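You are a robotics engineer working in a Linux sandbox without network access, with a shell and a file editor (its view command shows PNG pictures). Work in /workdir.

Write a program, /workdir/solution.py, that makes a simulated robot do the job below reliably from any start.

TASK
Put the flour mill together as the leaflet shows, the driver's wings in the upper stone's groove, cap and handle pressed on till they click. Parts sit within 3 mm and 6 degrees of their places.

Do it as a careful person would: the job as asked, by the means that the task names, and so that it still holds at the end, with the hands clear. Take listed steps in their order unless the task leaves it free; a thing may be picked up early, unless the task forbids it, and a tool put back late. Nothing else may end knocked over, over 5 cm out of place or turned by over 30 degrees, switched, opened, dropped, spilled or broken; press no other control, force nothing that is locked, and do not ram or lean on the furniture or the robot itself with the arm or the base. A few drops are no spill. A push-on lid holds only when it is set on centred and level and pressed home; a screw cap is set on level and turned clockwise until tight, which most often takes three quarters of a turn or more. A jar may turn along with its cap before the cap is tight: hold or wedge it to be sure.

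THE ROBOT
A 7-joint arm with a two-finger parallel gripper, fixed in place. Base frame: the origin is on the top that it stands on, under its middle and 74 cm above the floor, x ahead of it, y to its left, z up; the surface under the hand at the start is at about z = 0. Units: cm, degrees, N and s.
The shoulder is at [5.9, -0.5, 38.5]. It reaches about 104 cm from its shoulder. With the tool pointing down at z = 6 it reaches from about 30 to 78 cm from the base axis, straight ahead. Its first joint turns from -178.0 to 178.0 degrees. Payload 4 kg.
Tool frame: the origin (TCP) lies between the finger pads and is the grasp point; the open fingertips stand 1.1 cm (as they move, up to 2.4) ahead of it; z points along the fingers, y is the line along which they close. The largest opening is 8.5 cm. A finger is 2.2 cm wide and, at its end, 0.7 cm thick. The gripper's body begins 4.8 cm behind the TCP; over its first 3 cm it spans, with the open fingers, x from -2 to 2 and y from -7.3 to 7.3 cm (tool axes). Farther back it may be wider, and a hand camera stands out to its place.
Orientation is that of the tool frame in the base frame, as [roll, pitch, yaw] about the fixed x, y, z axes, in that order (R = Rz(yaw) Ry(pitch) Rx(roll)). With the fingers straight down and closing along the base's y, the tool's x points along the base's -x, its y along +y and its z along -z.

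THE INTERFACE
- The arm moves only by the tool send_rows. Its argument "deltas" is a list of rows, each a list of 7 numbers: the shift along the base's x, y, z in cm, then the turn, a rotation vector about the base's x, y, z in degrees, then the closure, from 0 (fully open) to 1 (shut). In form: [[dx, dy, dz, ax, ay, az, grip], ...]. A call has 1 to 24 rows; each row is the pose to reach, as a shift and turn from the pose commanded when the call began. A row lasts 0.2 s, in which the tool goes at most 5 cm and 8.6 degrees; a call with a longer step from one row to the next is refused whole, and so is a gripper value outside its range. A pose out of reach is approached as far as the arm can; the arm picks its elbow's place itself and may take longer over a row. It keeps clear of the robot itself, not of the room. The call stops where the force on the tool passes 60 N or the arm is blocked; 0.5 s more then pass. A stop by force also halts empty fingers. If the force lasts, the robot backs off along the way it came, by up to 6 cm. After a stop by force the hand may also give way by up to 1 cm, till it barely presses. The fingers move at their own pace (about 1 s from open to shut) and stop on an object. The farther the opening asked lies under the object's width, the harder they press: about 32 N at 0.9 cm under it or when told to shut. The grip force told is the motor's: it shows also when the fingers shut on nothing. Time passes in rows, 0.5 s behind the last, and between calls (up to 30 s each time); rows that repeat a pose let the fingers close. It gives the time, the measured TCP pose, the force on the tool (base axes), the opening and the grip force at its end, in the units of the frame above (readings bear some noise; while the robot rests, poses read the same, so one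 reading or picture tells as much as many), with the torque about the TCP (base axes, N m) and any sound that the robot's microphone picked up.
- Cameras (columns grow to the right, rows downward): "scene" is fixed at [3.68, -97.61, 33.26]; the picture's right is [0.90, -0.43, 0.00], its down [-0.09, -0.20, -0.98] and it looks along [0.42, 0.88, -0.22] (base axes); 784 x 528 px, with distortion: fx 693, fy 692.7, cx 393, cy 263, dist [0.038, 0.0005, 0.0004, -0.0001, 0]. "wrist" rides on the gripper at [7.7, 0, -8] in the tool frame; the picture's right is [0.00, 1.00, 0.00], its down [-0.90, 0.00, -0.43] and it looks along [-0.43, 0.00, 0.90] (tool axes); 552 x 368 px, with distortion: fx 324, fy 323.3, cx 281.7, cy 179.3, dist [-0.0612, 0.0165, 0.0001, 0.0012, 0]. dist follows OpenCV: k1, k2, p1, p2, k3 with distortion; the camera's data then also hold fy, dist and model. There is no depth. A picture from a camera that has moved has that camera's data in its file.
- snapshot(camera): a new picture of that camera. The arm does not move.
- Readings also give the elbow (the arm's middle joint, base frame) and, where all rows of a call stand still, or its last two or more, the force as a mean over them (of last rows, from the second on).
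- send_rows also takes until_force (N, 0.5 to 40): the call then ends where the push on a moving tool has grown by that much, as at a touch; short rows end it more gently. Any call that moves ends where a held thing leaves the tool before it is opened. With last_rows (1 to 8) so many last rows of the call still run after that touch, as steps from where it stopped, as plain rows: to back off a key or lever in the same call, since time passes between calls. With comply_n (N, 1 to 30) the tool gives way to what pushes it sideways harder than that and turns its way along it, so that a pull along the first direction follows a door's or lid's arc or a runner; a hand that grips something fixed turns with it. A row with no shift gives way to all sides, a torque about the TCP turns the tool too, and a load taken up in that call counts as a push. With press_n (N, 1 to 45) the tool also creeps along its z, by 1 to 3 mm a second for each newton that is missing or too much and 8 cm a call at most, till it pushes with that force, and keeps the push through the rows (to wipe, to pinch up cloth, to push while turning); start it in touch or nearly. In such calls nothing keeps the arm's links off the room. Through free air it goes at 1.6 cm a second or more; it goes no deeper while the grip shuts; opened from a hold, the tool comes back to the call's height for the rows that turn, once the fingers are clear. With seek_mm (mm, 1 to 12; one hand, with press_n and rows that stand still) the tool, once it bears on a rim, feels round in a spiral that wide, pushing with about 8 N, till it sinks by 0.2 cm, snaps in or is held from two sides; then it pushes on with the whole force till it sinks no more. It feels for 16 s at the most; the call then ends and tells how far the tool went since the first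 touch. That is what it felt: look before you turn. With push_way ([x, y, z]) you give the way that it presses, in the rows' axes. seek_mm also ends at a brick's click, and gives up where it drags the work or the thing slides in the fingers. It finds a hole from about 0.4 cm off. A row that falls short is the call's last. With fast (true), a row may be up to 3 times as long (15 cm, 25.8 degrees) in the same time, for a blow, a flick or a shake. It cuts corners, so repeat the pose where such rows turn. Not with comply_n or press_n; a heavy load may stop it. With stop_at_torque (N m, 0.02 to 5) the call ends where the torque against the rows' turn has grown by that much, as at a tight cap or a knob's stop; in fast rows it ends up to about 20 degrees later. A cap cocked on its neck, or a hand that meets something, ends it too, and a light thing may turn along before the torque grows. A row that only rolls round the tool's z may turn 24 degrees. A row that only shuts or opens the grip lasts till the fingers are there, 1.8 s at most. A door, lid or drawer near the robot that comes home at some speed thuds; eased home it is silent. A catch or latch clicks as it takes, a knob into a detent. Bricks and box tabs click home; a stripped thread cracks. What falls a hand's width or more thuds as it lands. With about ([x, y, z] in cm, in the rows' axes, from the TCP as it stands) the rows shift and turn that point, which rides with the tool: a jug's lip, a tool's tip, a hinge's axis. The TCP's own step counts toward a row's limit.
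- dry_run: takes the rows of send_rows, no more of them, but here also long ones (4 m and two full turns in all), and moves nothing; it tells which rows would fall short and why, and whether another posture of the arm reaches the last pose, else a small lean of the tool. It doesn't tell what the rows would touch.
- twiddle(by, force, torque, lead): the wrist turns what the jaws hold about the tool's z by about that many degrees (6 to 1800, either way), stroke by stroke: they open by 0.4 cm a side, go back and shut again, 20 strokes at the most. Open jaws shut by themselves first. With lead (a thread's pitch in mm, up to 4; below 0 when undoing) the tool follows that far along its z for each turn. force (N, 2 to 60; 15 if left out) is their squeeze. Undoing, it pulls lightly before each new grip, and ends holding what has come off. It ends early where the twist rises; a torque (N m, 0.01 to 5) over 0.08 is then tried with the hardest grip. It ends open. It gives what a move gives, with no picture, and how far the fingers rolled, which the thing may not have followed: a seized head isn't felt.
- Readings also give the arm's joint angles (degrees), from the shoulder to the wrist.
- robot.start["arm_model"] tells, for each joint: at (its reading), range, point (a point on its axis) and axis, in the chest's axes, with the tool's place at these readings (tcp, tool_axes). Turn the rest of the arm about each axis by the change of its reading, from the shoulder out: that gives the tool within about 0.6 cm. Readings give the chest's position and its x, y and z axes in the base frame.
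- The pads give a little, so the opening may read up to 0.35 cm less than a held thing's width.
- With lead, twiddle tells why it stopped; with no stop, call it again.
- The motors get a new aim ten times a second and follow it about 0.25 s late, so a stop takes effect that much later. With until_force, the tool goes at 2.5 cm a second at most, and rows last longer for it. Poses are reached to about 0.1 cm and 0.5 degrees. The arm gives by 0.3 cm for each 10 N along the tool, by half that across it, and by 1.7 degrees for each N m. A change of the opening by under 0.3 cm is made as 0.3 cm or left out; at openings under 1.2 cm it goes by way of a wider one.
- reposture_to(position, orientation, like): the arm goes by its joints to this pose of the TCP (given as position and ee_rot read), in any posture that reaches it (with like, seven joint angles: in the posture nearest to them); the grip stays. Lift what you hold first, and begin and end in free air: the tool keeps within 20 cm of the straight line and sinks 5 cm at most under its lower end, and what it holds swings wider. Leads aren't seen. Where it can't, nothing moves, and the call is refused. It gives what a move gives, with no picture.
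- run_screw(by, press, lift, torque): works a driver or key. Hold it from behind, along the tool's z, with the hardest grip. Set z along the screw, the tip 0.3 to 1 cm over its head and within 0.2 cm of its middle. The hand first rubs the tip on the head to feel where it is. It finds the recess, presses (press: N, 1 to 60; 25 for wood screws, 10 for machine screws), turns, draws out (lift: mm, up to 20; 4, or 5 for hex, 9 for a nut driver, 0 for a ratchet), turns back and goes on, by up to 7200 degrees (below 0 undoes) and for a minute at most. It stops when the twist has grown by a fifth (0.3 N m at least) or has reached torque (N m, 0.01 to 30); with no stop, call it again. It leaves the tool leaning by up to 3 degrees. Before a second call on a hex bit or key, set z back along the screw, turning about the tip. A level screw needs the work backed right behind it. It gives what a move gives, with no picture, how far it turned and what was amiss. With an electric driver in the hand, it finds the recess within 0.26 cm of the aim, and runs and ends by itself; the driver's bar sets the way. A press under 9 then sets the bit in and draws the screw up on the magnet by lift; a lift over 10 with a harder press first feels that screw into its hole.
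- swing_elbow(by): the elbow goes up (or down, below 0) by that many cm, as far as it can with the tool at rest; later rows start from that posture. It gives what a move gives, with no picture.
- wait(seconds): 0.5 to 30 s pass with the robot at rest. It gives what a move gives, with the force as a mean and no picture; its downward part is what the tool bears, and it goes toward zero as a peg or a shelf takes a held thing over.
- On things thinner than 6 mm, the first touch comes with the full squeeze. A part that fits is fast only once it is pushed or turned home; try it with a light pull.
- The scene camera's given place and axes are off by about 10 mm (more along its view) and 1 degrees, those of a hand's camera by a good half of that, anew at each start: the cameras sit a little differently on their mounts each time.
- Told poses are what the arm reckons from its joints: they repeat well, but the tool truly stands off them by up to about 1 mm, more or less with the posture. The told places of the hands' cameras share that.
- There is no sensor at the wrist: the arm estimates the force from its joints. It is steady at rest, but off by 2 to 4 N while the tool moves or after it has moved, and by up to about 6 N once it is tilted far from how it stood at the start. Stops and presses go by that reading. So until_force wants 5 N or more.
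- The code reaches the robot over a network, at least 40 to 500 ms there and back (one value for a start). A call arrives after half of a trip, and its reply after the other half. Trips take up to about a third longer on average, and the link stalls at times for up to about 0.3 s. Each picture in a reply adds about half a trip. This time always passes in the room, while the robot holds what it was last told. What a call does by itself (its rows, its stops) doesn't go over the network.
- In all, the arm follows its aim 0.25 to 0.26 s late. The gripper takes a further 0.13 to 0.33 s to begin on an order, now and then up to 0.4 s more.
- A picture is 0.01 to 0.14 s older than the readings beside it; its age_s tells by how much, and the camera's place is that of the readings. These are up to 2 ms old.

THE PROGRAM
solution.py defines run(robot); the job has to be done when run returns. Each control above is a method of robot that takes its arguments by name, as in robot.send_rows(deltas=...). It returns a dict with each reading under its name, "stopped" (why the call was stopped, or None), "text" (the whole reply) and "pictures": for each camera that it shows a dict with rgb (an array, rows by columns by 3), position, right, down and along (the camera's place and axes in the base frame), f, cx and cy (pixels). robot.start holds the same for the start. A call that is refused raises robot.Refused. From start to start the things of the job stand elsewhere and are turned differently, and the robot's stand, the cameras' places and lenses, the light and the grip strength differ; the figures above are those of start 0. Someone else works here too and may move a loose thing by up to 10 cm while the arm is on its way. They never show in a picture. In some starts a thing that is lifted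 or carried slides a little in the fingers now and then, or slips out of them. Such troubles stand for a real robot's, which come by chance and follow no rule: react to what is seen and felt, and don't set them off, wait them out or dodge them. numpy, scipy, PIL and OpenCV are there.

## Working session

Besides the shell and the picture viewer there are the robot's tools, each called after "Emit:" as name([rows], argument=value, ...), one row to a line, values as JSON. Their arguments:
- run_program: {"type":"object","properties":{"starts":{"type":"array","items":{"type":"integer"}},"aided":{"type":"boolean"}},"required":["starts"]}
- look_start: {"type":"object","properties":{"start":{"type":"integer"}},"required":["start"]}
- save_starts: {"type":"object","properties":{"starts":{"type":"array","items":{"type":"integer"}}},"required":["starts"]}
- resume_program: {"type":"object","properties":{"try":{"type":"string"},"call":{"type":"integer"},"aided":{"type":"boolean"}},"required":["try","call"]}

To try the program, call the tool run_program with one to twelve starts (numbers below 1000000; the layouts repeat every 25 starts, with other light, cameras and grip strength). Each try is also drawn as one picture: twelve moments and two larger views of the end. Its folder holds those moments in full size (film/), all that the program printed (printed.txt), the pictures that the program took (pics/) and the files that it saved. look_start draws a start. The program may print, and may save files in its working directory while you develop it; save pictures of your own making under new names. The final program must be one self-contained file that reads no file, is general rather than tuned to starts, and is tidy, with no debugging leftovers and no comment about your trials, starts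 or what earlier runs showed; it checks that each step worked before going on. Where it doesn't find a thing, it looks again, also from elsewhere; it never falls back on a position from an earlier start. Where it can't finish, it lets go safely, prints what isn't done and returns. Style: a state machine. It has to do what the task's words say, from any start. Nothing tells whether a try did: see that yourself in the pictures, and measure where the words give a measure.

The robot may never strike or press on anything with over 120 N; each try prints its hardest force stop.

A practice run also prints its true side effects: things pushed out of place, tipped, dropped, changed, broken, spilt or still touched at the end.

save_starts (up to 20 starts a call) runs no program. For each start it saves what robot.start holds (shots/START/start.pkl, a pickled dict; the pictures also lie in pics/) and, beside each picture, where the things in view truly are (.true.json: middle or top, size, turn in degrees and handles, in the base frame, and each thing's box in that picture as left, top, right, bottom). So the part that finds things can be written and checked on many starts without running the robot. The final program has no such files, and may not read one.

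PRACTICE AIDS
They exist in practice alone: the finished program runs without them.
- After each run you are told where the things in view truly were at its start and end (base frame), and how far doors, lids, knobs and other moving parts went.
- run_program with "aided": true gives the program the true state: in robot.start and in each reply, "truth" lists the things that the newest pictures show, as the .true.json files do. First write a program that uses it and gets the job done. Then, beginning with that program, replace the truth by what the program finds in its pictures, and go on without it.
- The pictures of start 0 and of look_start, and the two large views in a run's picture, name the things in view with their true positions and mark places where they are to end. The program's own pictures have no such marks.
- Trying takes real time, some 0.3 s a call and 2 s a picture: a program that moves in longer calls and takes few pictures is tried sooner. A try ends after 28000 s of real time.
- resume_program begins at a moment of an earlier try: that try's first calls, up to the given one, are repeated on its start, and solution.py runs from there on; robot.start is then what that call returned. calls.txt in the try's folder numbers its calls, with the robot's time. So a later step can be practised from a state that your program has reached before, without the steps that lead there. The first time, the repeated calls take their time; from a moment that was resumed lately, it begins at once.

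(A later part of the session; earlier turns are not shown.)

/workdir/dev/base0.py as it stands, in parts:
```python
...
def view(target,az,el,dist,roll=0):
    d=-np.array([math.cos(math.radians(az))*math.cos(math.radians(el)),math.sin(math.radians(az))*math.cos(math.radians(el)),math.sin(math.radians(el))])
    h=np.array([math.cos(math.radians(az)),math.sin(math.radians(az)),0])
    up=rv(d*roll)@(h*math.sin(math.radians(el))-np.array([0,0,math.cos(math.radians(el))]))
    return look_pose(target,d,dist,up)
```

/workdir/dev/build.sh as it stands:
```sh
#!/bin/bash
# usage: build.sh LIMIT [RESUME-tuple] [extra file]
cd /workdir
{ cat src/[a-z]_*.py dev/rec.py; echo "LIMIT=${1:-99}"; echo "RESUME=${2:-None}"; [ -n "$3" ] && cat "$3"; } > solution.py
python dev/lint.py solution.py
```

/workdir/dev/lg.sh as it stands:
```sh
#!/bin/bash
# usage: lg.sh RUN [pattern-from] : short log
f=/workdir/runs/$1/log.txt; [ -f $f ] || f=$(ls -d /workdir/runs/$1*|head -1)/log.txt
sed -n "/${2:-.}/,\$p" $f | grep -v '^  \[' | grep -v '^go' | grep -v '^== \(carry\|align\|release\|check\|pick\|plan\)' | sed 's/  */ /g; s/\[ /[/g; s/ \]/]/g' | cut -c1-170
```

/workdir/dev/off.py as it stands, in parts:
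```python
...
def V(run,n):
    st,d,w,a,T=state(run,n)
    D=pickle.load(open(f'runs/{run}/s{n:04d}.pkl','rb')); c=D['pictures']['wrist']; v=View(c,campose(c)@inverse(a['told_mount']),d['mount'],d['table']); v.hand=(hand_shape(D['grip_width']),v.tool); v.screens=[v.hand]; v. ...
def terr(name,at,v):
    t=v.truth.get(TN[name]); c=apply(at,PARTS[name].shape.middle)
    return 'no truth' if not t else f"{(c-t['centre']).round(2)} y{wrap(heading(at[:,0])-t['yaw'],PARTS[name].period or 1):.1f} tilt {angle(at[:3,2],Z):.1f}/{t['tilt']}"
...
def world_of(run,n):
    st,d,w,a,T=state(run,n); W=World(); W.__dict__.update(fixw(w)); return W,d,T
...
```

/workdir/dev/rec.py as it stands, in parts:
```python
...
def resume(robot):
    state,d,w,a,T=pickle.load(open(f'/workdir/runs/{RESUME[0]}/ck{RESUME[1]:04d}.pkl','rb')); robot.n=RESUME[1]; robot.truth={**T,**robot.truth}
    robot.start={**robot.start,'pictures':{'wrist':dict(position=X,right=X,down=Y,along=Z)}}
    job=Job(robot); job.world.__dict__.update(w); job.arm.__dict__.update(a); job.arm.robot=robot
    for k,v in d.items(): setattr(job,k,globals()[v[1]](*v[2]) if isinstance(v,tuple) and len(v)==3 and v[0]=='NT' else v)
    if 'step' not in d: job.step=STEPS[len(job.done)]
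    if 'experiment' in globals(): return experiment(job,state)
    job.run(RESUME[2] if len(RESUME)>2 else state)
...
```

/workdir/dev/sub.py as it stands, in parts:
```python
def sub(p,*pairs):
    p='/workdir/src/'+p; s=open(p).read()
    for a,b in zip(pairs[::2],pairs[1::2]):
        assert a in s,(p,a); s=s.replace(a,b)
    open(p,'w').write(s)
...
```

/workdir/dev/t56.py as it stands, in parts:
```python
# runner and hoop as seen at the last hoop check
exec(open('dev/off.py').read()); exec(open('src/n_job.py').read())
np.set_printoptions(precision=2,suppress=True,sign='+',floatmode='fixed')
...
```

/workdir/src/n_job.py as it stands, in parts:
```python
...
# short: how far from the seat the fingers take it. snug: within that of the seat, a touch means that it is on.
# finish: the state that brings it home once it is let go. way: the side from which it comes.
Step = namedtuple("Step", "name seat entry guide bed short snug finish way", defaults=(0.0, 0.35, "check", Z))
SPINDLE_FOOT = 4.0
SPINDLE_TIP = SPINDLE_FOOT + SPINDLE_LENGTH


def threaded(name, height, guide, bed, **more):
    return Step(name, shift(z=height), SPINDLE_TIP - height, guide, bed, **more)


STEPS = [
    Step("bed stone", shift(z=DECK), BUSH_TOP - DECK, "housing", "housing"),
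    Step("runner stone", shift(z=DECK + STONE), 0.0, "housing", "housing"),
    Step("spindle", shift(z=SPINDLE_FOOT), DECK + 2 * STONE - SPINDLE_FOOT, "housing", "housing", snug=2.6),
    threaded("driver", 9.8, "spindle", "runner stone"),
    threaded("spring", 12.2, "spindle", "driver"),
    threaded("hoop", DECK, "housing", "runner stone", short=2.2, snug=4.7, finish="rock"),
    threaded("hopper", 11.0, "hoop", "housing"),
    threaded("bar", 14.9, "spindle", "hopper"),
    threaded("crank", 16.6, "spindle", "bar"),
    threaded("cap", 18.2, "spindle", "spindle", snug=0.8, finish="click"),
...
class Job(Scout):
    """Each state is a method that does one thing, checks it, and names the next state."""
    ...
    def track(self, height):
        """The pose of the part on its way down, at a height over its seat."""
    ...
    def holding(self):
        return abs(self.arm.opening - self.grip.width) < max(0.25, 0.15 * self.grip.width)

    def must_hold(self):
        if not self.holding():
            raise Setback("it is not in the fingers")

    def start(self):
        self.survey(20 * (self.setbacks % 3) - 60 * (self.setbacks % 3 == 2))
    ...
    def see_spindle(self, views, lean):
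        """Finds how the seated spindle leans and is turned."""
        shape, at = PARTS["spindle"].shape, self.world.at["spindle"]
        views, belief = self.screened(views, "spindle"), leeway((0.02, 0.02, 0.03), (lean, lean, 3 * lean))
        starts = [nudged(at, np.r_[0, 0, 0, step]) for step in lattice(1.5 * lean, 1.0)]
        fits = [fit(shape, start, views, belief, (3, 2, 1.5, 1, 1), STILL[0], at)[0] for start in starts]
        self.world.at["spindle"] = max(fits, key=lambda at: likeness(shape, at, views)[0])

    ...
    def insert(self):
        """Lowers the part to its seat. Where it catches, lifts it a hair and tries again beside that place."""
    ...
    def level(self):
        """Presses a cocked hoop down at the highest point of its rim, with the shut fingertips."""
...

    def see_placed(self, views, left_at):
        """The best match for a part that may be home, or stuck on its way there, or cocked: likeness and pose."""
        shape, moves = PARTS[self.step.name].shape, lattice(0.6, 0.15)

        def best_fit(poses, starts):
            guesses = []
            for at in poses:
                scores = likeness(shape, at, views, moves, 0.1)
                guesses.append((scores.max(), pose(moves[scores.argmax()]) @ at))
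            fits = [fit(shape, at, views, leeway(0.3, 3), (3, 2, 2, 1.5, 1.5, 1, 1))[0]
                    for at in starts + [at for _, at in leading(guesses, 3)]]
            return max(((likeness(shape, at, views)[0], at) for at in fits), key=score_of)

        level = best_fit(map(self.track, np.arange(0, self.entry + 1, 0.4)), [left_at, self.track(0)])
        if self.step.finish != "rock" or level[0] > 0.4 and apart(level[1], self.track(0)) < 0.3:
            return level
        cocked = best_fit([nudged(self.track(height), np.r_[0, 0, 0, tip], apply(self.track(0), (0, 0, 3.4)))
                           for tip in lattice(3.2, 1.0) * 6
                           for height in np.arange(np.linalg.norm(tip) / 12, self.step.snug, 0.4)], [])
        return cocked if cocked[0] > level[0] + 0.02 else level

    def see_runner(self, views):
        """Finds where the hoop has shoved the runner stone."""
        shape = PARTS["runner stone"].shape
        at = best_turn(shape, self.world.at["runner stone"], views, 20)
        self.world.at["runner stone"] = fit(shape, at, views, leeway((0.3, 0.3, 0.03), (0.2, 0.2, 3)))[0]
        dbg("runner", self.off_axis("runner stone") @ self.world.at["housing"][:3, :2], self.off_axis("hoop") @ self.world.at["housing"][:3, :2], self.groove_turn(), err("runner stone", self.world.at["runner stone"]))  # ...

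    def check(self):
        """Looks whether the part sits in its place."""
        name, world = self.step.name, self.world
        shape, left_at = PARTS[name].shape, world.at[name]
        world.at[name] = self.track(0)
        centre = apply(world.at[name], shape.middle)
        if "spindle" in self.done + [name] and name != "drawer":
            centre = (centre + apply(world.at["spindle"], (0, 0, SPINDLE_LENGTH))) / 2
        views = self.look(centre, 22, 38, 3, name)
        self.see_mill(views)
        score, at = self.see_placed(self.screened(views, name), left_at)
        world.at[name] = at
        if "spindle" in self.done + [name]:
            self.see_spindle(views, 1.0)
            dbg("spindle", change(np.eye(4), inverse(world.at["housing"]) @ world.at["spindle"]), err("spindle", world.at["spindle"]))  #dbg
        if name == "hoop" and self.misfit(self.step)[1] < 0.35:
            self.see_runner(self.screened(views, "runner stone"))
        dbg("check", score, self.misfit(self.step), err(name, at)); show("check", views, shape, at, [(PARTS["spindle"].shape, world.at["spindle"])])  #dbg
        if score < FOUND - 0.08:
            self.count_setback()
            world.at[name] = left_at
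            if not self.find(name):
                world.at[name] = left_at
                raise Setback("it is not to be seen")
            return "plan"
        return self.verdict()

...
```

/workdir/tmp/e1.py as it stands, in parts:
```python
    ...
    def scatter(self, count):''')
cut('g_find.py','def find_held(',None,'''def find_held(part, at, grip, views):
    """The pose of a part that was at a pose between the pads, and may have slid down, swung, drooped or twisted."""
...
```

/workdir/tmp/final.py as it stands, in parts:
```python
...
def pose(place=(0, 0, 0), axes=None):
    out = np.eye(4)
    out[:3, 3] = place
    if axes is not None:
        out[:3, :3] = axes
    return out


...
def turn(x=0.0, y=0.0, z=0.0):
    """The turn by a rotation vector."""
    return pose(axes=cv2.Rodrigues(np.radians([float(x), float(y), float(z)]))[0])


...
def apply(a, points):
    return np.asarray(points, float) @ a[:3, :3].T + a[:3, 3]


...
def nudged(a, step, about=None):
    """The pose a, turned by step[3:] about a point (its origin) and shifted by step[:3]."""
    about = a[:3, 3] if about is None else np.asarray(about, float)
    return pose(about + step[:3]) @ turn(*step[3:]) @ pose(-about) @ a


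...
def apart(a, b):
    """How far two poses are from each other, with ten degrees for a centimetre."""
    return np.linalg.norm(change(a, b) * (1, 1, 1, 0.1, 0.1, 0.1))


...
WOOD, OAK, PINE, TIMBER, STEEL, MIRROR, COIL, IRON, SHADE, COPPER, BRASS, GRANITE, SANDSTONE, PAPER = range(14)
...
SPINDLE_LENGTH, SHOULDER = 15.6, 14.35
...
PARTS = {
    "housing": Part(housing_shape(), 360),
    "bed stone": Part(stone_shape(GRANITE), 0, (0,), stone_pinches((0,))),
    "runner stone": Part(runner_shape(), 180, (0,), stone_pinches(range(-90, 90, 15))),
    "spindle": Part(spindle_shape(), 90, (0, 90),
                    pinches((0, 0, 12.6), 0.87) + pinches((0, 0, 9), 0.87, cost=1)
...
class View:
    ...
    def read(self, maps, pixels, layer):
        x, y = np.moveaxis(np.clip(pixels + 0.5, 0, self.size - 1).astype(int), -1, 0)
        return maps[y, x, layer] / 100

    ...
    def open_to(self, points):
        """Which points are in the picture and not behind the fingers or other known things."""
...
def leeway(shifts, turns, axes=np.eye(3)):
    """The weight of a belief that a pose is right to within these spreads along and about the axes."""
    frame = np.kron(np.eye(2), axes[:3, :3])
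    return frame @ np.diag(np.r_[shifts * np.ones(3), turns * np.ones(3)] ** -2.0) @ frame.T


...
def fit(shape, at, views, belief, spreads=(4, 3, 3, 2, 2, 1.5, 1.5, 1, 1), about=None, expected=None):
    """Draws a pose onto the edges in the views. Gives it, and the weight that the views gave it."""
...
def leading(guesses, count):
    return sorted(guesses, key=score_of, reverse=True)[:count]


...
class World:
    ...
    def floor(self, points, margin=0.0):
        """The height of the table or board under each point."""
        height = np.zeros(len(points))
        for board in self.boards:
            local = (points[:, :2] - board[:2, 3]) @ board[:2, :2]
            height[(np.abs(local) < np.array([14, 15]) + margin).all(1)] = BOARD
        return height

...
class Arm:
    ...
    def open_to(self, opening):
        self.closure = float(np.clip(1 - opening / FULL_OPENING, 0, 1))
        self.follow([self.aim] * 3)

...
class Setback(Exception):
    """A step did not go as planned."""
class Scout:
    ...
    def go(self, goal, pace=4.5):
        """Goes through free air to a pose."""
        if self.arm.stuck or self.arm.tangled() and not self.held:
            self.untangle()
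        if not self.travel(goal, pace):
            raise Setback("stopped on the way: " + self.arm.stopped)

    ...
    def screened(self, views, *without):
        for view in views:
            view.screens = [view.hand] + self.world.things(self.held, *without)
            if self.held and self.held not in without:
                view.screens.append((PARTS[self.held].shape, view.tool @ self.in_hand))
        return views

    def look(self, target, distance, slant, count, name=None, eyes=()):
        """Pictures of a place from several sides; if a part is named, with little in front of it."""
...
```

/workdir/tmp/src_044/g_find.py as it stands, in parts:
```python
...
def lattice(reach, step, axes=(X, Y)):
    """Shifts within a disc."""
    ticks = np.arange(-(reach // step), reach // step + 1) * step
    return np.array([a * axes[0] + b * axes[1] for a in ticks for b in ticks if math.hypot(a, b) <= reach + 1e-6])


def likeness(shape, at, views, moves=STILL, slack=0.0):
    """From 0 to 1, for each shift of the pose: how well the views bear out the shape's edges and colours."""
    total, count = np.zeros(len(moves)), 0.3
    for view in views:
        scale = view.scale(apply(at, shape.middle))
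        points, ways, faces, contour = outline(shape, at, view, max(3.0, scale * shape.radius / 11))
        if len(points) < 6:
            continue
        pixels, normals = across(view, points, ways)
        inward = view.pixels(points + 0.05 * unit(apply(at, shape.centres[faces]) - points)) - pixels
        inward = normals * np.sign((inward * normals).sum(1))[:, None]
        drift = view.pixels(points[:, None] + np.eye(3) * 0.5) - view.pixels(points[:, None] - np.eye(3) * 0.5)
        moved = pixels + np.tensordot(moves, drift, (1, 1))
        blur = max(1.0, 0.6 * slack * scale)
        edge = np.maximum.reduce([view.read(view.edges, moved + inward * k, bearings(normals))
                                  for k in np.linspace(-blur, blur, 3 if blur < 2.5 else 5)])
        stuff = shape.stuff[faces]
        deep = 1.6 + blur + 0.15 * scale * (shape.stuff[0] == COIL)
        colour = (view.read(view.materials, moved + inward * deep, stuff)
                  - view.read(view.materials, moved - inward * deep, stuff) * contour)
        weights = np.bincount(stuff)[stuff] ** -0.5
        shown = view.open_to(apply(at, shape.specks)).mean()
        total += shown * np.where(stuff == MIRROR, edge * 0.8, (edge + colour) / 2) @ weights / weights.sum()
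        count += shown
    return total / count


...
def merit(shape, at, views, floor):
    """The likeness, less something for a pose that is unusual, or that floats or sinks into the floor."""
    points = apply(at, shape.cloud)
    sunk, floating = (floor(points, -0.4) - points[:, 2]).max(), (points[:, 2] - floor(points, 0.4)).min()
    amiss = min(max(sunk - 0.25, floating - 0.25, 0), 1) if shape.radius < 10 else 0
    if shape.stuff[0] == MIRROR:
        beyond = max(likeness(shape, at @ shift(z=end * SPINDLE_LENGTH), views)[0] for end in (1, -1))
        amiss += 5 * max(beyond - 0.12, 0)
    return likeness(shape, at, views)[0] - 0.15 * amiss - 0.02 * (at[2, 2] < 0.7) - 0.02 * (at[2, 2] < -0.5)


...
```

```bash
cd /workdir && python - <<'E'
import sys; sys.path.insert(0,'dev')
from sub import sub
sub('g_find.py',
'''        stuff = shape.stuff[faces]
''','''        stuff = shape.stuff[faces]
        if shape.stuff[0] == STEEL:  # its upright faces mirror the table
            stuff = np.where(np.abs(shape.normals[faces] @ at[2, :3]) < 0.3, MIRROR, stuff)
''',
'''    """The likeness, less something for a pose that is unusual, or that floats or sinks into the floor."""
''','''    """The likeness, less something for a pose that is unusual, mostly hidden, afloat or sunk into the floor."""
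''',
'''    return likeness(shape, at, views)[0] - 0.15 * amiss''','''    amiss += 5 * max(0.45 - max(view.open_to(points[::4]).mean() for view in views), 0)
    return likeness(shape, at, views)[0] - 0.15 * amiss''')
sub('n_job.py',
'''        shape, moves = PARTS[self.step.name].shape, lattice(0.6, 0.15)
''','''        step, part, moves = self.step, PARTS[self.step.name], lattice(0.6, 0.15)
        shape = part.shape
''',
'''        if self.step.finish != "rock" or level[0] > 0.4 and apart(level[1], self.track(0)) < 0.3:
            return level
        cocked = best_fit([nudged(self.track(height), np.r_[0, 0, 0, tip], apply(self.track(0), (0, 0, 3.4)))
                           for tip in lattice(3.2, 1.0) * 6
                           for height in np.arange(np.linalg.norm(tip) / 12, self.step.snug, 0.4)], [])
''','''        if not step.cocks or level[0] > 0.4 and apart(level[1], self.track(0)) < (0.5 if part.period else 0.3):
            return level
        cocked = best_fit([nudged(at @ turn(z=yaw), np.r_[0, 0, 0, tip], apply(at, Z * shape.middle[2] / 2))
                           for tip, yaw in product(lattice(3.2, 1.0) * 6, range(-48, 49, 6) if part.period else [0])
                           for at in map(self.track, np.arange(np.linalg.norm(tip) / 12, step.cocks, 0.4))], [])
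''',
'''# finish: the state that brings it home once it is let go. way: the side from which it comes.
Step = namedtuple("Step", "name seat entry guide bed short snug finish way", defaults=(0.0, 0.35, "check", Z))
''','''# finish: the state that brings it home once it is let go. way: the side from which it comes.
# cocks: up to what height over the seat it can get stuck at a slant.
Step = namedtuple("Step", "name seat entry guide bed short snug finish way cocks",
                  defaults=(0.0, 0.35, "check", Z, 0.0))
''',
'snug=4.7, finish="rock")','snug=4.7, finish="rock", cocks=4.7)',
'threaded("bar", 14.9, "spindle", "hopper")','threaded("bar", 14.9, "spindle", "hopper", cocks=3.6)',
'threaded("crank", 16.6, "spindle", "bar")','threaded("crank", 16.6, "spindle", "bar", cocks=3.0)')
E
cat > dev/t61.py <<'E'
# see_placed on recorded checks: t61.py part runglob
exec(open('dev/off.py').read()); exec(open('src/n_job.py').read()); VERBOSE=False
name=sys.argv[1]
for d in [d for g in sys.argv[2:] for d in sorted(glob.glob('runs/'+g))]:
    L=open(d+'/log.txt').read().split('\n'); run=d[5:]; c=0
    for i,l in enumerate(L):
        if l=='== check '+name and c<4:
            c+=1; ns=[]
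            for j in range(i+1,len(L)):
                if L[j].startswith('check '): break
                if L[j].endswith('snap'): ns.append(int(L[j].split(']')[0].strip(' [')))
            W,dd,T=world_of(run,ns[0]); J=Job.__new__(Job); J.world=W; J.step=next(s for s in STEPS if s.name==name); J.parking=False; J.turned=dd['turned']; J.held=None
            left=W.at[name]; views=J.screened([V(run,k) for k in ns[:3]],name); t0=time.time()
            sc,at=J.see_placed(views,left); print(run,ns[-1],round(sc,2),terr(name,at,views[-1]),f'off {apart(at,J.track(0)):.2f} {time.time()-t0:.0f}s',flush=True)
E
dev/build.sh 99; (timeout 560 python dev/t61.py crank '044_*' > tmp/a.txt 2>&1 & timeout 560 python dev/t61.py hoop '036_start18' '031_start7' '037*' '033_start1[89]' > tmp/b.txt 2>&1; wait); cat tmp/a.txt tmp/b.txt
```

```text
lint done
044_start28 562 0.54 [ 0.07 -0.02  0.09] y-0.0 tilt 0.9/0 off 0.22 2s
044_start29 650 0.59 [-0.06  0.03  0.06] y0.1 tilt 0.4/0 off 0.12 2s
044_start31 612 0.57 [ 0.01 -0.01  0.1 ] y0.4 tilt 15.9/15 off 2.31 84s
044_start31 634 0.56 [-0.01 -0.03  0.11] y0.3 tilt 15.8/15 off 2.32 80s
044_start31 655 0.56 [-0.   -0.11  0.15] y-0.3 tilt 17.1/17 off 2.44 79s
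044_start31 678 0.37 [ 0.12  0.08 -0.3 ] y3.9 tilt 9.7/18 off 2.26 82s
044_start33 581 0.56 [ 0.   -0.04  0.05] y0.7 tilt 0.3/0 off 0.11 2s
044_start34 639 0.57 [0.14 0.08 0.07] y0.2 tilt 0.4/0 off 0.21 2s
044_start36 687 0.6 [-0.06 -0.08 -0.02] y-0.2 tilt 0.8/0 off 0.14 2s
044_start37 632 0.58 [-0.03 -0.05 -0.03] y0.3 tilt 1.2/0 off 0.14 2s
044_start43 587 0.56 [0.13 0.06 0.03] y-0.1 tilt 0.5/0 off 0.09 2s
044_start46 551 0.61 [0.   0.09 0.  ] y0.7 tilt 0.5/0 off 0.14 2s
044_start47 566 0.57 [ 0.01 -0.1   0.05] y-0.2 tilt 0.4/0 off 0.20 2s
044_start57 579 0.6 [ 0.   -0.04  0.04] y-0.6 tilt 0.4/0 off 0.14 2s
044_start69 549 0.57 [-0.03 -0.03  0.03] y-0.2 tilt 0.3/0 off 0.09 2s
036_start18 441 0.41 [ 0.37 -0.02 -0.01] y0.2 tilt 15.8/19 off 2.50 13s
036_start18 486 0.5 [0.24 0.05 0.06] y0.2 tilt 12.9/13 off 1.86 13s
036_start18 526 0.49 [0.15 0.07 0.01] y0.2 tilt 12.4/12 off 1.80 13s
036_start18 559 0.48 [ 0.24  0.05 -0.03] y0.5 tilt 11.8/12 off 1.64 12s
037_start18 441 0.39 [ 0.37 -0.03  0.  ] y-0.1 tilt 16.1/19 off 2.52 13s
037_start18 458 0.44 [ 0.18  0.05 -0.15] y0.4 tilt 12.5/12 off 1.89 13s
037_start18 474 0.45 [0.15 0.02 0.1 ] y0.4 tilt 11.1/11 off 1.86 12s
037_start18 489 0.47 [ 0.17  0.02 -0.52] y0.5 tilt 3.0/4 off 0.46 13s
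033_start18 395 0.45 no truth off 0.15 3s
```

```bash
cd /workdir && python - <<'E'
import sys; sys.path.insert(0,'dev')
from sub import sub
sub('n_job.py',
'''for _, at in leading(guesses, 3)]]''','''for _, at in leading(guesses, 3 if starts else 9)]]''')
E
timeout 500 python dev/t61.py crank '044_start31' | tail -1; ls runs/044_start31/ck06* | head -3; dev/build.sh 99 "('044_start31',602)"
```

```text
044_start31 678 0.37 [ 0.12  0.08 -0.3 ] y3.9 tilt 9.7/18 off 2.26 84s
runs/044_start31/ck0602.pkl
runs/044_start31/ck0612.pkl
runs/044_start31/ck0621.pkl
lint done
```

Emit:
resume_program(try="044_start31", call=602, aided=true)

```text
start 31: the program ran to its end; ended at 2907 s after 486 calls; force stops 0; side effects: none; picture: runs/045_start31/film.png
truly, at the start (base frame, cm): flour mill housing middle [53.8, 2.9, 3.5], turned 135.0 degrees; bed stone middle [72.4, -3.1, 2.1], turned -56.0 degrees; runner stone middle [90.4, -16.1, 2.1], turned 7.0 degrees; wooden hoop middle [76.8, -25.3, 3.7], turned 157.0 degrees; flour drawer middle [60.9, -12.6, 2.9], turned 89.0 degrees; spindle middle [23.0, 18.0, 8.8], turned 135.0 degrees; winged driver middle [42.8, 18.0, 2.2], turned 135.0 degrees; short spring middle [28.2, 27.6, 2.6], turned -75.0 degrees; hopper middle [34.6, 11.3, 3.3], turned 135.0 degrees; bearing bar middle [49.5, 21.0, 1.4], turned 141.0 degrees; mill crank middle [40.9, 39.3, 2.1], turned 164.0 degrees; crank handle middle [45.7, 34.7, 1.6], turned 102.0 degrees; spindle cap middle [33.9, 32.4, 2.0], turned 89.0 degrees; flour mill leaflet middle [38.7, -22.6, 13.3], turned 134.0 degrees; hopper board middle [35.0, 21.6, 1.9], turned 135.0 degrees; millstone board middle [73.6, -14.7, 0.5], turned 129.0 degrees
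truly, at the end (base frame, cm): flour mill housing middle [53.8, 2.9, 3.5], turned 135.0 degrees; wooden hoop middle [52.9, 2.0, 8.9], turned -177.0 degrees; flour drawer middle [60.9, -12.6, 2.9], turned 89.0 degrees; spindle middle [53.0, 1.9, 11.8], turned 44.0 degrees; short spring middle [53.1, 1.8, 13.8], turned -67.0 degrees; hopper middle [52.9, 1.9, 13.3], turned -1.0 degrees; bearing bar middle [53.0, 1.9, 15.8], turned 135.0 degrees; mill crank middle [49.6, 5.9, 18.1], turned 146.0 degrees; crank handle middle [45.7, 34.6, 1.6], turned 101.0 degrees; spindle cap middle [33.9, 32.4, 2.0], turned 89.0 degrees; millstone board middle [73.5, -14.7, 0.5], turned 129.0 degrees
Not done: crank, cap, handle, drawer (crank: it is not to be seen).
```

```bash
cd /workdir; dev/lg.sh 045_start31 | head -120
```

```text
mill [0.42] at [53.77 2.83 3.52] yaw 135.0 tilt 0.0 ERR [-0.03 -0.07 0.02] y0.0 t0
spindle [-0. -0.12 3.97 2.37 -0.45 2.11] at [53.24 2.22 11.79] yaw 137.1 tilt 2.4 ERR [0.24 0.22 -0.01] y0.1 t2
check 0.32 [0.72 1.72] at [49.7 4.62 19.56] yaw 138.2 tilt 4.5 ERR [-0.4 -0.28 0.86] y7.2 t-10 ***
plan 4.0 [8.2 0. 3.67] 0.14 [10.3 41.09 21.62 0.93 -4.44 37.92] 2.78 0.12 [10.67 41.8 20.29 -0.01 -0.01 34.35] 2.78 False
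before pick [0.2] [-0. 0.03 0. -0.01 -0. 0.19]
!! setback pick it has moved
== recover crank
mill [0.42] at [53.78 2.82 3.52] yaw 135.0 tilt 0.0 ERR [-0.02 -0.08 0.02] y0.0 t0
spindle [-0. -0.13 3.97 2.9 -0.12 1.79] at [53.27 2.29 11.78] yaw 136.8 tilt 2.9 ERR [0.27 0.29 -0.02] y-0.2 t3
check 0.32 [0.71 1.74] at [49.71 4.63 19.48] yaw 137.9 tilt 5.4 ERR [-0.39 -0.27 0.78] y6.9 t-10 ***
plan 4.0 [8.2 0. 3.67] 0.14 [10.35 41.08 21.47 0.33 -5.35 37.64] 2.78 0.12 [10.65 41.81 20.29 -0.01 -0.01 34.38] 2.78 False
before pick [0.2] [0.01 0.01 0. -0.01 -0.01 0.01]
!! setback pick it has moved
== recover crank
mill [0.46] at [53.76 2.85 3.52] yaw 135.0 tilt 0.0 ERR [-0.04 -0.05 0.02] y0.0 t0
spindle [-0. -0.12 3.97 2.75 -0.68 1.72] at [53.29 2.25 11.78] yaw 136.7 tilt 2.8 ERR [0.29 0.25 -0.02] y-0.3 t3
check 0.36 [0.6 0.55] at [50.4 4.85 18.48] yaw 133.2 tilt 3.1 ERR [0.3 -0.05 -0.22] y2.2 t-12
plan 4.0 [8.2 0. 3.67] 0.13 [10.74 42.16 20.63 0.73 -2.98 32.51] 2.78 0.12 [10.7 41.79 20.29 -0.01 -0.01 34.31] 2.78 False
before pick [0.23] [-0.06 -0.02 -0. -0. 0.01 -0.31]
gripped 0.92 0.78 [-0.07 0.04 0.06]
held 0.53 [-0.02 0.02 -0.28 3.06 -3.65 0.42] at [50.74 5.24 24.11] yaw 137.2 tilt 4.8 ERR [-0.06 -0.06 0.11] y0.2 t2
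held 0.6 [-0.08 -0.08 -0.22 -1.18 -0.66 0.69] at [50.66 5.16 22.25] yaw 137.4 tilt 1.6 ERR [-0.04 -0.14 0.05] y1.4 t-0
guide [0.09] [0. -0.02 0. 0.08 0.01 -0.03] at [53.29 2.24 11.78] yaw 136.7 tilt 2.8 ERR [0.29 0.24 -0.02] y2.7 t2
== insert crank
 descend False -0.64 [0. 0. 0. 0. 0. 0.] [0.8 1.9 3.7] 0
!! setback insert it is not in the fingers
== recover crank
mill [0.44] at [53.76 2.86 3.52] yaw 135.0 tilt 0.0 ERR [-0.04 -0.04 0.02] y-0.0 t0
spindle [-0. -0.12 3.97 2.87 0.81 2.48] at [53.15 2.41 11.78] yaw 137.5 tilt 3.0 ERR [0.15 0.51 -0.02] y3.5 t1
check 0.26 [0.49 0.11] at [50.43 4.6 18.02] yaw 134.4 tilt 1.4 ERR [0.83 -1.3 -0.08] y-11.6 t1 ***
seek crank 0.31 at [34.16 -3.45 3.18] yaw -41.1 tilt 94.1 ERR [-15.44 -9.35 -14.92] y172.9 t94 ***
measure crank 0.3 at [33.51 -5.78 1.25] yaw 130.1 tilt 88.5 ERR [-16.09 -11.68 -16.85] y-15.9 t88 ***
seek crank 0.27 at [38.2 -7.33 1.15] yaw 140.1 tilt 94.4 ERR [-11.4 -13.23 -16.95] y-5.9 t94 ***
measure crank 0.4 at [36.45 -8.87 0.72] yaw -45.5 tilt 93.5 ERR [-13.15 -14.77 -17.38] y168.5 t93 ***
seek crank 0.17 at [40.26 -1.7 1.13] yaw -38.1 tilt 87.6 ERR [-9.34 -7.6 -16.97] y175.9 t88 ***
seek crank 0.26 at [84.46 -53.05 0.99] yaw 45.4 tilt 86.6 ERR [34.86 -58.95 -17.11] y-100.6 t87 ***
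== make_room crank
== locate crank
measure crank 0.37 at [35.29 -7.67 1.08] yaw 134.5 tilt 88.7 ERR [-14.31 -13.57 -17.02] y-11.5 t89 ***
seek crank 0.2 at [55.82 -8.52 5.85] yaw -132.5 tilt 30.3 ERR [6.22 -14.42 -12.25] y81.5 t30 ***
seek crank 0.35 at [3.91 -26.5 1.21] yaw 136.0 tilt 70.5 ERR [-45.69 -32.4 -16.89] y-10.0 t70 ***
measure crank 0.28 at [4.43 -27.46 1.04] yaw -44.9 tilt 85.0 ERR [-45.17 -33.36 -17.06] y169.1 t85 ***
seek crank 0.32 at [71.27 -66.17 1.17] yaw -134.9 tilt 70.9 ERR [21.67 -72.07 -16.93] y79.1 t71 ***
measure crank 0.35 at [71.8 -65.56 1.19] yaw 44.1 tilt 71.7 ERR [22.2 -71.46 -16.91] y-101.9 t72 ***
seek crank 0.27 at [50.95 -72.39 1.26] yaw -43.7 tilt 139.7 ERR [1.35 -78.29 -16.84] y170.3 t140 ***
measure crank 0.21 at [52.47 -72.81 0.72] yaw 132.1 tilt 104.7 ERR [2.87 -78.71 -17.38] y-13.9 t105 ***
!! setback locate it is not to be seen
== recover crank
== locate crank
seek crank 0.3 at [86.1 7.14 1.2] yaw -44.4 tilt 68.4 ERR [36.5 1.24 -16.9] y169.6 t68 ***
measure crank 0.29 at [87.16 6.32 1.39] yaw 135.1 tilt 80.9 ERR [37.56 0.42 -16.71] y-10.9 t81 ***
seek crank 0.34 at [105.14 -14.65 2.91] yaw -56.6 tilt 47.5 ERR [55.54 -20.55 -15.19] y157.4 t47 ***
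measure crank 0.29 at [105.31 -11.45 0.73] yaw -44.9 tilt 87.0 ERR [55.71 -17.35 -17.37] y169.1 t87 ***
seek crank 0.29 at [26.17 -46.51 1.19] yaw -43.4 tilt 91.1 ERR [-23.43 -52.41 -16.91] y170.6 t91 ***
measure crank 0.24 at [25.88 -47.71 1.26] yaw -43.4 tilt 87.2 ERR [-23.72 -53.61 -16.84] y170.6 t87 ***
!! setback locate it is not to be seen
== recover crank
== locate crank
seek crank 0.3 at [85.25 8. 1.2] yaw 134.5 tilt 68.5 ERR [35.65 2.1 -16.9] y-11.5 t68 ***
measure crank 0.31 at [83.88 9.62 1.33] yaw -44.8 tilt 79.4 ERR [34.28 3.72 -16.77] y169.2 t79 ***
seek crank 0.26 at [84.33 -53.04 1.09] yaw 44.7 tilt 86.1 ERR [34.73 -58.94 -17.01] y-101.3 t86 ***
measure crank 0.24 at [84.79 -52.97 0.82] yaw 45.0 tilt 71.9 ERR [35.19 -58.87 -17.28] y-101.0 t72 ***
seek crank 0.25 at [68.47 -67.75 1.08] yaw -137.0 tilt 133.0 ERR [18.87 -73.65 -17.02] y77.0 t133 ***
!! setback locate it is not to be seen
== recover crank
== locate crank
seek crank 0.3 at [84.65 8.58 1.2] yaw -44.7 tilt 68.5 ERR [35.05 2.68 -16.9] y169.3 t69 ***
measure crank 0.31 at [85.41 8.06 1.3] yaw -44.9 tilt 78.9 ERR [35.81 2.16 -16.8] y169.1 t79 ***
seek crank 0.28 at [83.86 -52.57 1.62] yaw -141.9 tilt 55.7 ERR [34.26 -58.47 -16.48] y72.1 t56 ***
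measure crank 0.35 at [84.13 -53. 1.37] yaw 44.4 tilt 68.7 ERR [34.53 -58.9 -16.73] y-101.6 t69 ***
seek crank 0.25 at [80.84 -56.25 1.17] yaw 46.4 tilt 89.9 ERR [31.24 -62.15 -16.93] y-99.6 t90 ***
!! setback locate it is not to be seen
== give_up crank
```

```bash
cd /workdir && grep -h -A3 '== plan crank' runs/044_start{28,29,33,34}/log.txt | grep '^plan' | cut -c1-200; python - <<'E'
import sys; sys.path.insert(0,'dev')
from sub import sub
s=open('src/n_job.py').read()
i=s.index('    def see_placed('); j=s.index('    def see_runner(')
s=s[:i]+'''    def see_placed(self, views, left_at):
        """The best match for a part that is home, on its way there, cocked or beside its seat: likeness and pose."""
        step, part, home = self.step, PARTS[self.step.name], self.track(0)
        shape, yaws = part.shape, range(-48, 49, 6) if part.period else [0]

        def best_fit(poses, reach, starts=()):
            guesses, moves = [], lattice(reach, 0.15)
            for at in poses:
                scores = likeness(shape, at, views, moves, 0.1)
                guesses.append((scores.max(), pose(moves[scores.argmax()]) @ at))
            fits = [fit(shape, at, views, leeway(0.3, 3), (3, 2, 2, 1.5, 1.5, 1, 1))[0]
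                    for at in [*starts] + [at for _, at in leading(guesses, 3 if starts else 9)]]
            return max(((likeness(shape, at, views)[0], at) for at in fits), key=score_of)

        level = best_fit(map(self.track, np.arange(0, self.entry + 1, 0.4)), 0.6, [left_at, home])
        if not step.cocks or level[0] > 0.4 and apart(level[1], home) < (0.5 if part.period else 0.3):
            return level
        cocked = best_fit([nudged(at @ turn(z=yaw), np.r_[0, 0, 0, tip], apply(at, Z * shape.middle[2] / 2))
                           for tip, yaw in product(lattice(3.6, 1.0) * 6, yaws)
                           for at in map(self.track, np.arange(np.linalg.norm(tip) / 14, step.cocks, 0.4))], 0.6)
        other = max(cocked, best_fit([home @ turn(z=yaw) for yaw in yaws], 3.0), key=score_of)
        return other if other[0] > level[0] + 0.02 else level

'''+s[j:]
open('src/n_job.py','w').write(s)
sub('n_job.py',
'''        """Finds how the seated spindle leans and is turned."""
        shape, at = PARTS["spindle"].shape, self.world.at["spindle"]
        views, belief = self.screened(views, "spindle"), leeway((0.02, 0.02, 0.03), (lean, lean, 3 * lean))
''','''        """Finds how the seated spindle leans and is turned, unless its tip is covered."""
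        shape, at = PARTS["spindle"].shape, self.world.at["spindle"]
        views, belief = self.screened(views, "spindle"), leeway((0.02, 0.02, 0.03), (lean, lean, 3 * lean))
        if not any(view.open_to(apply(at, [Z * SPINDLE_LENGTH]))[0] for view in views):
            return
''',
'''        if not self.holding():
            raise Setback("it is not in the fingers")
''','''        if not self.holding():
            self.shunned.append(self.grip)
            raise Setback("it is not in the fingers")
''')
s=open('dev/rec.py').read()
s=s.replace("    if 'step' not in d: job.step=STEPS[len(job.done)]\n","    job.step=next(s for s in STEPS if s.name==job.step.name) if 'step' in d else STEPS[len(job.done)]\n")
open('dev/rec.py','w').write(s)
E
dev/build.sh 99; grep -h '^guide' runs/044_start*/log.txt | awk '{print $2}' | tr -d '[]' | sort -n | awk '{a[NR]=$1} END{print a[1],a[int(NR*.1)],a[int(NR*.3)],a[int(NR/2)],a[NR]}'; (timeout 560 python dev/t61.py crank '045_*' > tmp/a.txt 2>&1 & timeout 560 python dev/t61.py crank '044_start31'  > tmp/b.txt 2>&1; wait); cat tmp/a.txt tmp/b.txt
```

```text
plan 2.15 [-0.29 -0.08  2.92] 0.69 [ 40.43  38.84   3.97   9.24   3.84 -67.45] 4.34 0.55 [  5.91  49.33  19.56   5.91   8.05 -36.37] 4.34 False
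plan 2.0 [0.   0.   2.95] 0.43 [41.47 43.87  4.02  0.    0.   93.78] 4.34 0.03 [  8.54  50.56  19.59   0.01  -0.01 123.77] 4.34 False
plan 2.0 [0.   0.   2.95] 0.47 [ 41.33  43.79   3.97   0.    -0.   -86.31] 4.34 0.03 [  7.59  51.71  19.58   0.01  -0.02 -50.07] 4.34 False
plan 3.35 [ 0.34 -0.09  3.22] 0.07 [56.49 37.33  4.22 -0.33  9.99  1.89] 3.64 0.06 [ 12.38  45.36  19.84  -9.34  -3.51 110.43] 4.34 False
lint done
0. 0. 0.12 0.3 0.56
045_start31 612 0.57 [ 0.02 -0.    0.12] y0.2 tilt 14.3/15 off 2.22 90s
045_start31 631 0.57 [ 0.01 -0.03  0.1 ] y0.3 tilt 15.5/15 off 2.31 92s
045_start31 651 0.59 [0.01 0.01 0.13] y0.3 tilt 15.4/15 off 2.31 101s
045_start31 683 0.59 [-0.01 -0.09  0.04] y0.1 tilt 0.5/0 off 2.03 92s
044_start31 612 0.57 [ 0.   -0.01  0.11] y0.5 tilt 16.0/15 off 2.32 90s
044_start31 634 0.56 [-0.01 -0.03  0.11] y0.3 tilt 15.8/15 off 2.32 90s
044_start31 655 0.57 [ 0.   -0.1   0.13] y-0.1 tilt 16.9/17 off 2.41 97s
044_start31 678 0.4 [ 0.14  0.01 -0.29] y2.4 tilt 13.5/18 off 2.46 89s
```

```bash
cd /workdir && python - <<'E'
import sys; sys.path.insert(0,'dev')
from sub import sub
sub('n_job.py',
'''        """Finds how the seated spindle leans and is turned, unless its tip is covered."""
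''','''        """Finds how the seated spindle leans and is turned."""
''',
'''        if not any(view.open_to(apply(at, [Z * SPINDLE_LENGTH]))[0] for view in views):
            return
''','',
'''        if "spindle" in self.done + [name] and name != "drawer":
            centre = (centre + apply(world.at["spindle"], (0, 0, SPINDLE_LENGTH))) / 2
        views = self.look(centre, 22, 38, 3, name)
''','''        tip = apply(world.at["spindle"], [Z * SPINDLE_LENGTH]) if "spindle" in self.done + [name] else None
        views = self.look(centre if tip is None or name == "drawer" else (centre + tip[0]) / 2, 22, 38, 3, name)
''',
'''        if "spindle" in self.done + [name]:
            self.see_spindle(views, 1.0)
''','''        if tip is not None and any(view.open_to(tip)[0] for view in self.screened(views, "spindle")):
            self.see_spindle(views, 1.0)
''')
E
dev/build.sh 99 "('044_start31',602)"; grep -n 'def check' -A32 src/n_job.py
```

```text
lint done
491:    def check(self):
492-        """Looks whether the part sits in its place."""
493-        name, world = self.step.name, self.world
494-        shape, left_at = PARTS[name].shape, world.at[name]
495-        world.at[name] = self.track(0)
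496-        centre = apply(world.at[name], shape.middle)
497-        tip = apply(world.at["spindle"], [Z * SPINDLE_LENGTH]) if "spindle" in self.done + [name] else None
498-        views = self.look(centre if tip is None or name == "drawer" else (centre + tip[0]) / 2, 22, 38, 3, name)
499-        self.see_mill(views)
500-        score, at = self.see_placed(self.screened(views, name), left_at)
501-        world.at[name] = at
502-        if tip is not None and any(view.open_to(tip)[0] for view in self.screened(views, "spindle")):
503-            self.see_spindle(views, 1.0)
504-            dbg("spindle", change(np.eye(4), inverse(world.at["housing"]) @ world.at["spindle"]), err("spindle", world.at["spindle"]))  #dbg
505-        if name == "hoop" and self.misfit(self.step)[1] < 0.35:
506-            self.see_runner(self.screened(views, "runner stone"))
507-        dbg("check", score, self.misfit(self.step), err(name, at)); show("check", views, shape, at, [(PARTS["spindle"].shape, world.at["spindle"])])  #dbg
508-        if score < FOUND - 0.08:
509-            self.count_setback()
510-            world.at[name] = left_at
511-            if not self.find(name):
512-                world.at[name] = left_at
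513-                raise Setback("it is not to be seen")
514-            return "plan"
515-        return self.verdict()
516-
517-    def verdict(self):
518-        """Says how to go on from where the part was just seen."""
519-        step = self.step
520-        aside, height = self.misfit(step)
521-        if step.finish == "click":
522-            home = self.clicked
523-        else:
```

Emit:
resume_program(try="044_start31", call=602, aided=true)

```text
start 31: the program ran to its end; ended at 2129 s after 266 calls; force stops 0; side effects: none; picture: runs/046_start31/film.png
truly, at the start (base frame, cm): flour mill housing middle [53.8, 2.9, 3.5], turned 135.0 degrees; bed stone middle [72.4, -3.1, 2.1], turned -56.0 degrees; runner stone middle [90.4, -16.1, 2.1], turned 7.0 degrees; wooden hoop middle [76.8, -25.3, 3.7], turned 157.0 degrees; flour drawer middle [60.9, -12.6, 2.9], turned 89.0 degrees; spindle middle [23.0, 18.0, 8.8], turned 135.0 degrees; winged driver middle [42.8, 18.0, 2.2], turned 135.0 degrees; short spring middle [28.2, 27.6, 2.6], turned -75.0 degrees; hopper middle [34.6, 11.3, 3.3], turned 135.0 degrees; bearing bar middle [49.5, 21.0, 1.4], turned 141.0 degrees; mill crank middle [40.9, 39.3, 2.1], turned 164.0 degrees; crank handle middle [45.7, 34.7, 1.6], turned 102.0 degrees; spindle cap middle [33.9, 32.4, 2.0], turned 89.0 degrees; flour mill leaflet middle [38.7, -22.6, 13.3], turned 134.0 degrees; hopper board middle [35.0, 21.6, 1.9], turned 135.0 degrees; millstone board middle [73.6, -14.7, 0.5], turned 129.0 degrees
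truly, at the end (base frame, cm): flour mill housing middle [53.8, 2.9, 3.5], turned 135.0 degrees; wooden hoop middle [52.9, 2.0, 8.9], turned -177.0 degrees; flour drawer middle [57.6, 6.8, 2.7], turned 135.0 degrees; spindle middle [52.9, 1.9, 11.8], turned 44.0 degrees; short spring middle [52.9, 1.9, 13.8], turned -66.0 degrees; hopper middle [53.0, 1.9, 13.3], turned -1.0 degrees; bearing bar middle [53.0, 1.9, 15.8], turned 135.0 degrees; mill crank middle [50.1, 4.7, 18.1], turned 134.0 degrees; crank handle middle [47.2, 7.7, 19.8], turned 15.0 degrees; spindle cap middle [52.9, 1.8, 19.3], turned 92.0 degrees; hopper board middle [35.0, 21.6, 1.9], turned 135.0 degrees; millstone board middle [73.5, -14.7, 0.5], turned 129.0 degrees; flour mill leaflet middle [38.7, -22.6, 13.3], turned 134.0 degrees
The mill is put together.
```

```bash
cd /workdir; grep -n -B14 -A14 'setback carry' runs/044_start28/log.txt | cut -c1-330
```

```text
1079-  [646]  3x[0.0,0.0,0.0,0.0,0.0,0.0,0.46] p=[27.77,26.99,9.12] F=[-0.4,1.1,1.3] w=4.6 q=[58,46,20,116,-37,39,14]  ['mean force: [-0.43,1.09,1.21]']
1080-  [647] wait seconds=0.5 p=[27.77,26.99,9.12] F=[-0.5,1.1,1.3] w=4.6 q=[58,46,20,116,-37,39,14]  ['mean force: [-0.44,1.1,1.22]']
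1081-  [648] snap
1082-before pick [0.63] [ 0.01  0.   -0.   -0.01  0.02 -0.25]
1083-  [649]  3x[-0.1,0.11,-2.0,0.08,0.07,-0.34,0.46] until_force=12 p=[27.56,27.05,7.05] F=[-0.5,1.0,1.1] w=4.6 q=[56,48,18,116,-39,37,15]  
1084-  [650]  11x[-0.07,0.19,-2.99,0.0,0.0,0.0,0.46] until_force=9 p=[27.53,27.3,4.09] F=[0.3,0.4,0.7] w=4.6 q=[55,52,16,115,-42,33,17]  
1085-  [651]  3x[0.0,0.0,0.0,0.0,0.0,0.0,1.0] p=[27.53,27.29,4.1] F=[0.4,0.5,0.8] w=2.55 q=[55,52,16,115,-42,33,17]  ['mean force: [0.32,0.48,0.79]']
1086-gripped 2.55 2.6 [ 0.09  0.06 -0.04]
1087-  [652]  6x[0.09,-0.22,3.49,0.0,0.0,0.0,1.0] p=[27.69,27.04,7.63] F=[0.8,0.7,-0.2] w=2.55 q=[56,48,18,116,-38,37,14]  
1088-== carry handle
1089-  [time] 07:07:12 cpu 372 sim 1550 send_rows 1226 wait 95 snapshot 68 swing_elbow 37
1090-go [  16.58   45.27   27.03  -66.35   22.37 -108.64] over 9.1 5
1091-  [653]  1x[-0.0,0.0,1.5,0.0,0.0,0.0,1.0] p=[27.72,27.0,9.12] F=[1.6,0.7,-0.6] w=2.55 q=[57,46,20,116,-37,39,13]  
1092-  [654]  24x[13.75,-6.33,0.0,-40.22,-39.71,-61.5,1.0] p=[39.85,22.37,9.7] F=[0.2,0.8,-0.7] w=2.55 q=[80,67,54,95,-27,59,-59] stopped in row 23: the arm was blocked (forearm on something outside); the commanded pose is now the measured one ['the forearm leant on something,up to 56 N','hardest press of base,trunk or arm so fa
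1093:!! setback carry stopped on the way: stopped in row 23: the arm was blocked (forearm on something outside); the commanded pose is now the measured one
1094-== recover handle
1095-  [time] 07:07:21 cpu 373 sim 1557 send_rows 1234 wait 95 snapshot 68 swing_elbow 37
1096-  [655]  24x[0.0,0.0,14.22,0.0,0.0,0.0,1.0] until_force=15 p=[39.89,22.37,23.98] F=[-0.2,0.6,-0.7] w=2.55 q=[84,53,62,92,-17,73,-58]  ['hardest press of base,trunk or arm so far: 56 N','stops so far: 1']
1097-  [656]  3x[0.0,0.0,1.78,0.0,0.0,0.0,1.0] until_force=15 p=[39.82,22.37,25.75] F=[0.3,0.5,-0.9] w=2.55 q=[84,52,63,92,-16,75,-58]  ['hardest press of base,trunk or arm so far: 56 N','stops so far: 1']
1098-== carry handle
1099-  [time] 07:07:30 cpu 373 sim 1564 send_rows 1243 wait 95 snapshot 68 swing_elbow 37
1100-go [  16.58   45.27   27.03  -66.35   22.37 -108.64] over 27.03 1
1101-  [657]  11x[5.04,-4.22,0.67,-17.29,-18.78,-21.01,1.0] p=[44.89,18.18,26.4] F=[0.1,1.3,-0.2] w=2.55 q=[80,68,72,81,-14,84,-80]  ['hardest press of base,trunk or arm so far: 56 N','stops so far: 1']
1102-  [658] swing_elbow by=12.63 p=[44.92,18.14,26.43] F=[0.0,0.6,-0.6] w=2.55 q=[54,50,11,79,28,89,-119]  ['hardest press of base,trunk or arm so far: 56 N','stops so far: 1']
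1103-  [659]  11x[4.49,-5.23,0.67,-18.75,-19.9,-16.14,1.0] p=[49.42,12.95,27.07] F=[-0.5,1.3,-2.0] w=2.55 q=[54,64,23,69,30,99,-135]  ['hardest press of base,trunk or arm so far: 56 N','stops so far: 1']
1104-== align handle
1105-  [time] 07:07:40 cpu 373 sim 1573 send_rows 1249 wait 95 snapshot 68 swing_elbow 40
1106-  [660] wait seconds=0.5 p=[49.42,12.94,27.07] F=[-0.7,0.9,-2.2] w=2.55 q=[54,64,23,69,30,99,-135]  ['mean force: [-0.68,0.96,-2.2]','hardest press of base,trunk or arm so far: 56 N','stops so far: 1']
1107-  [661] snap
```

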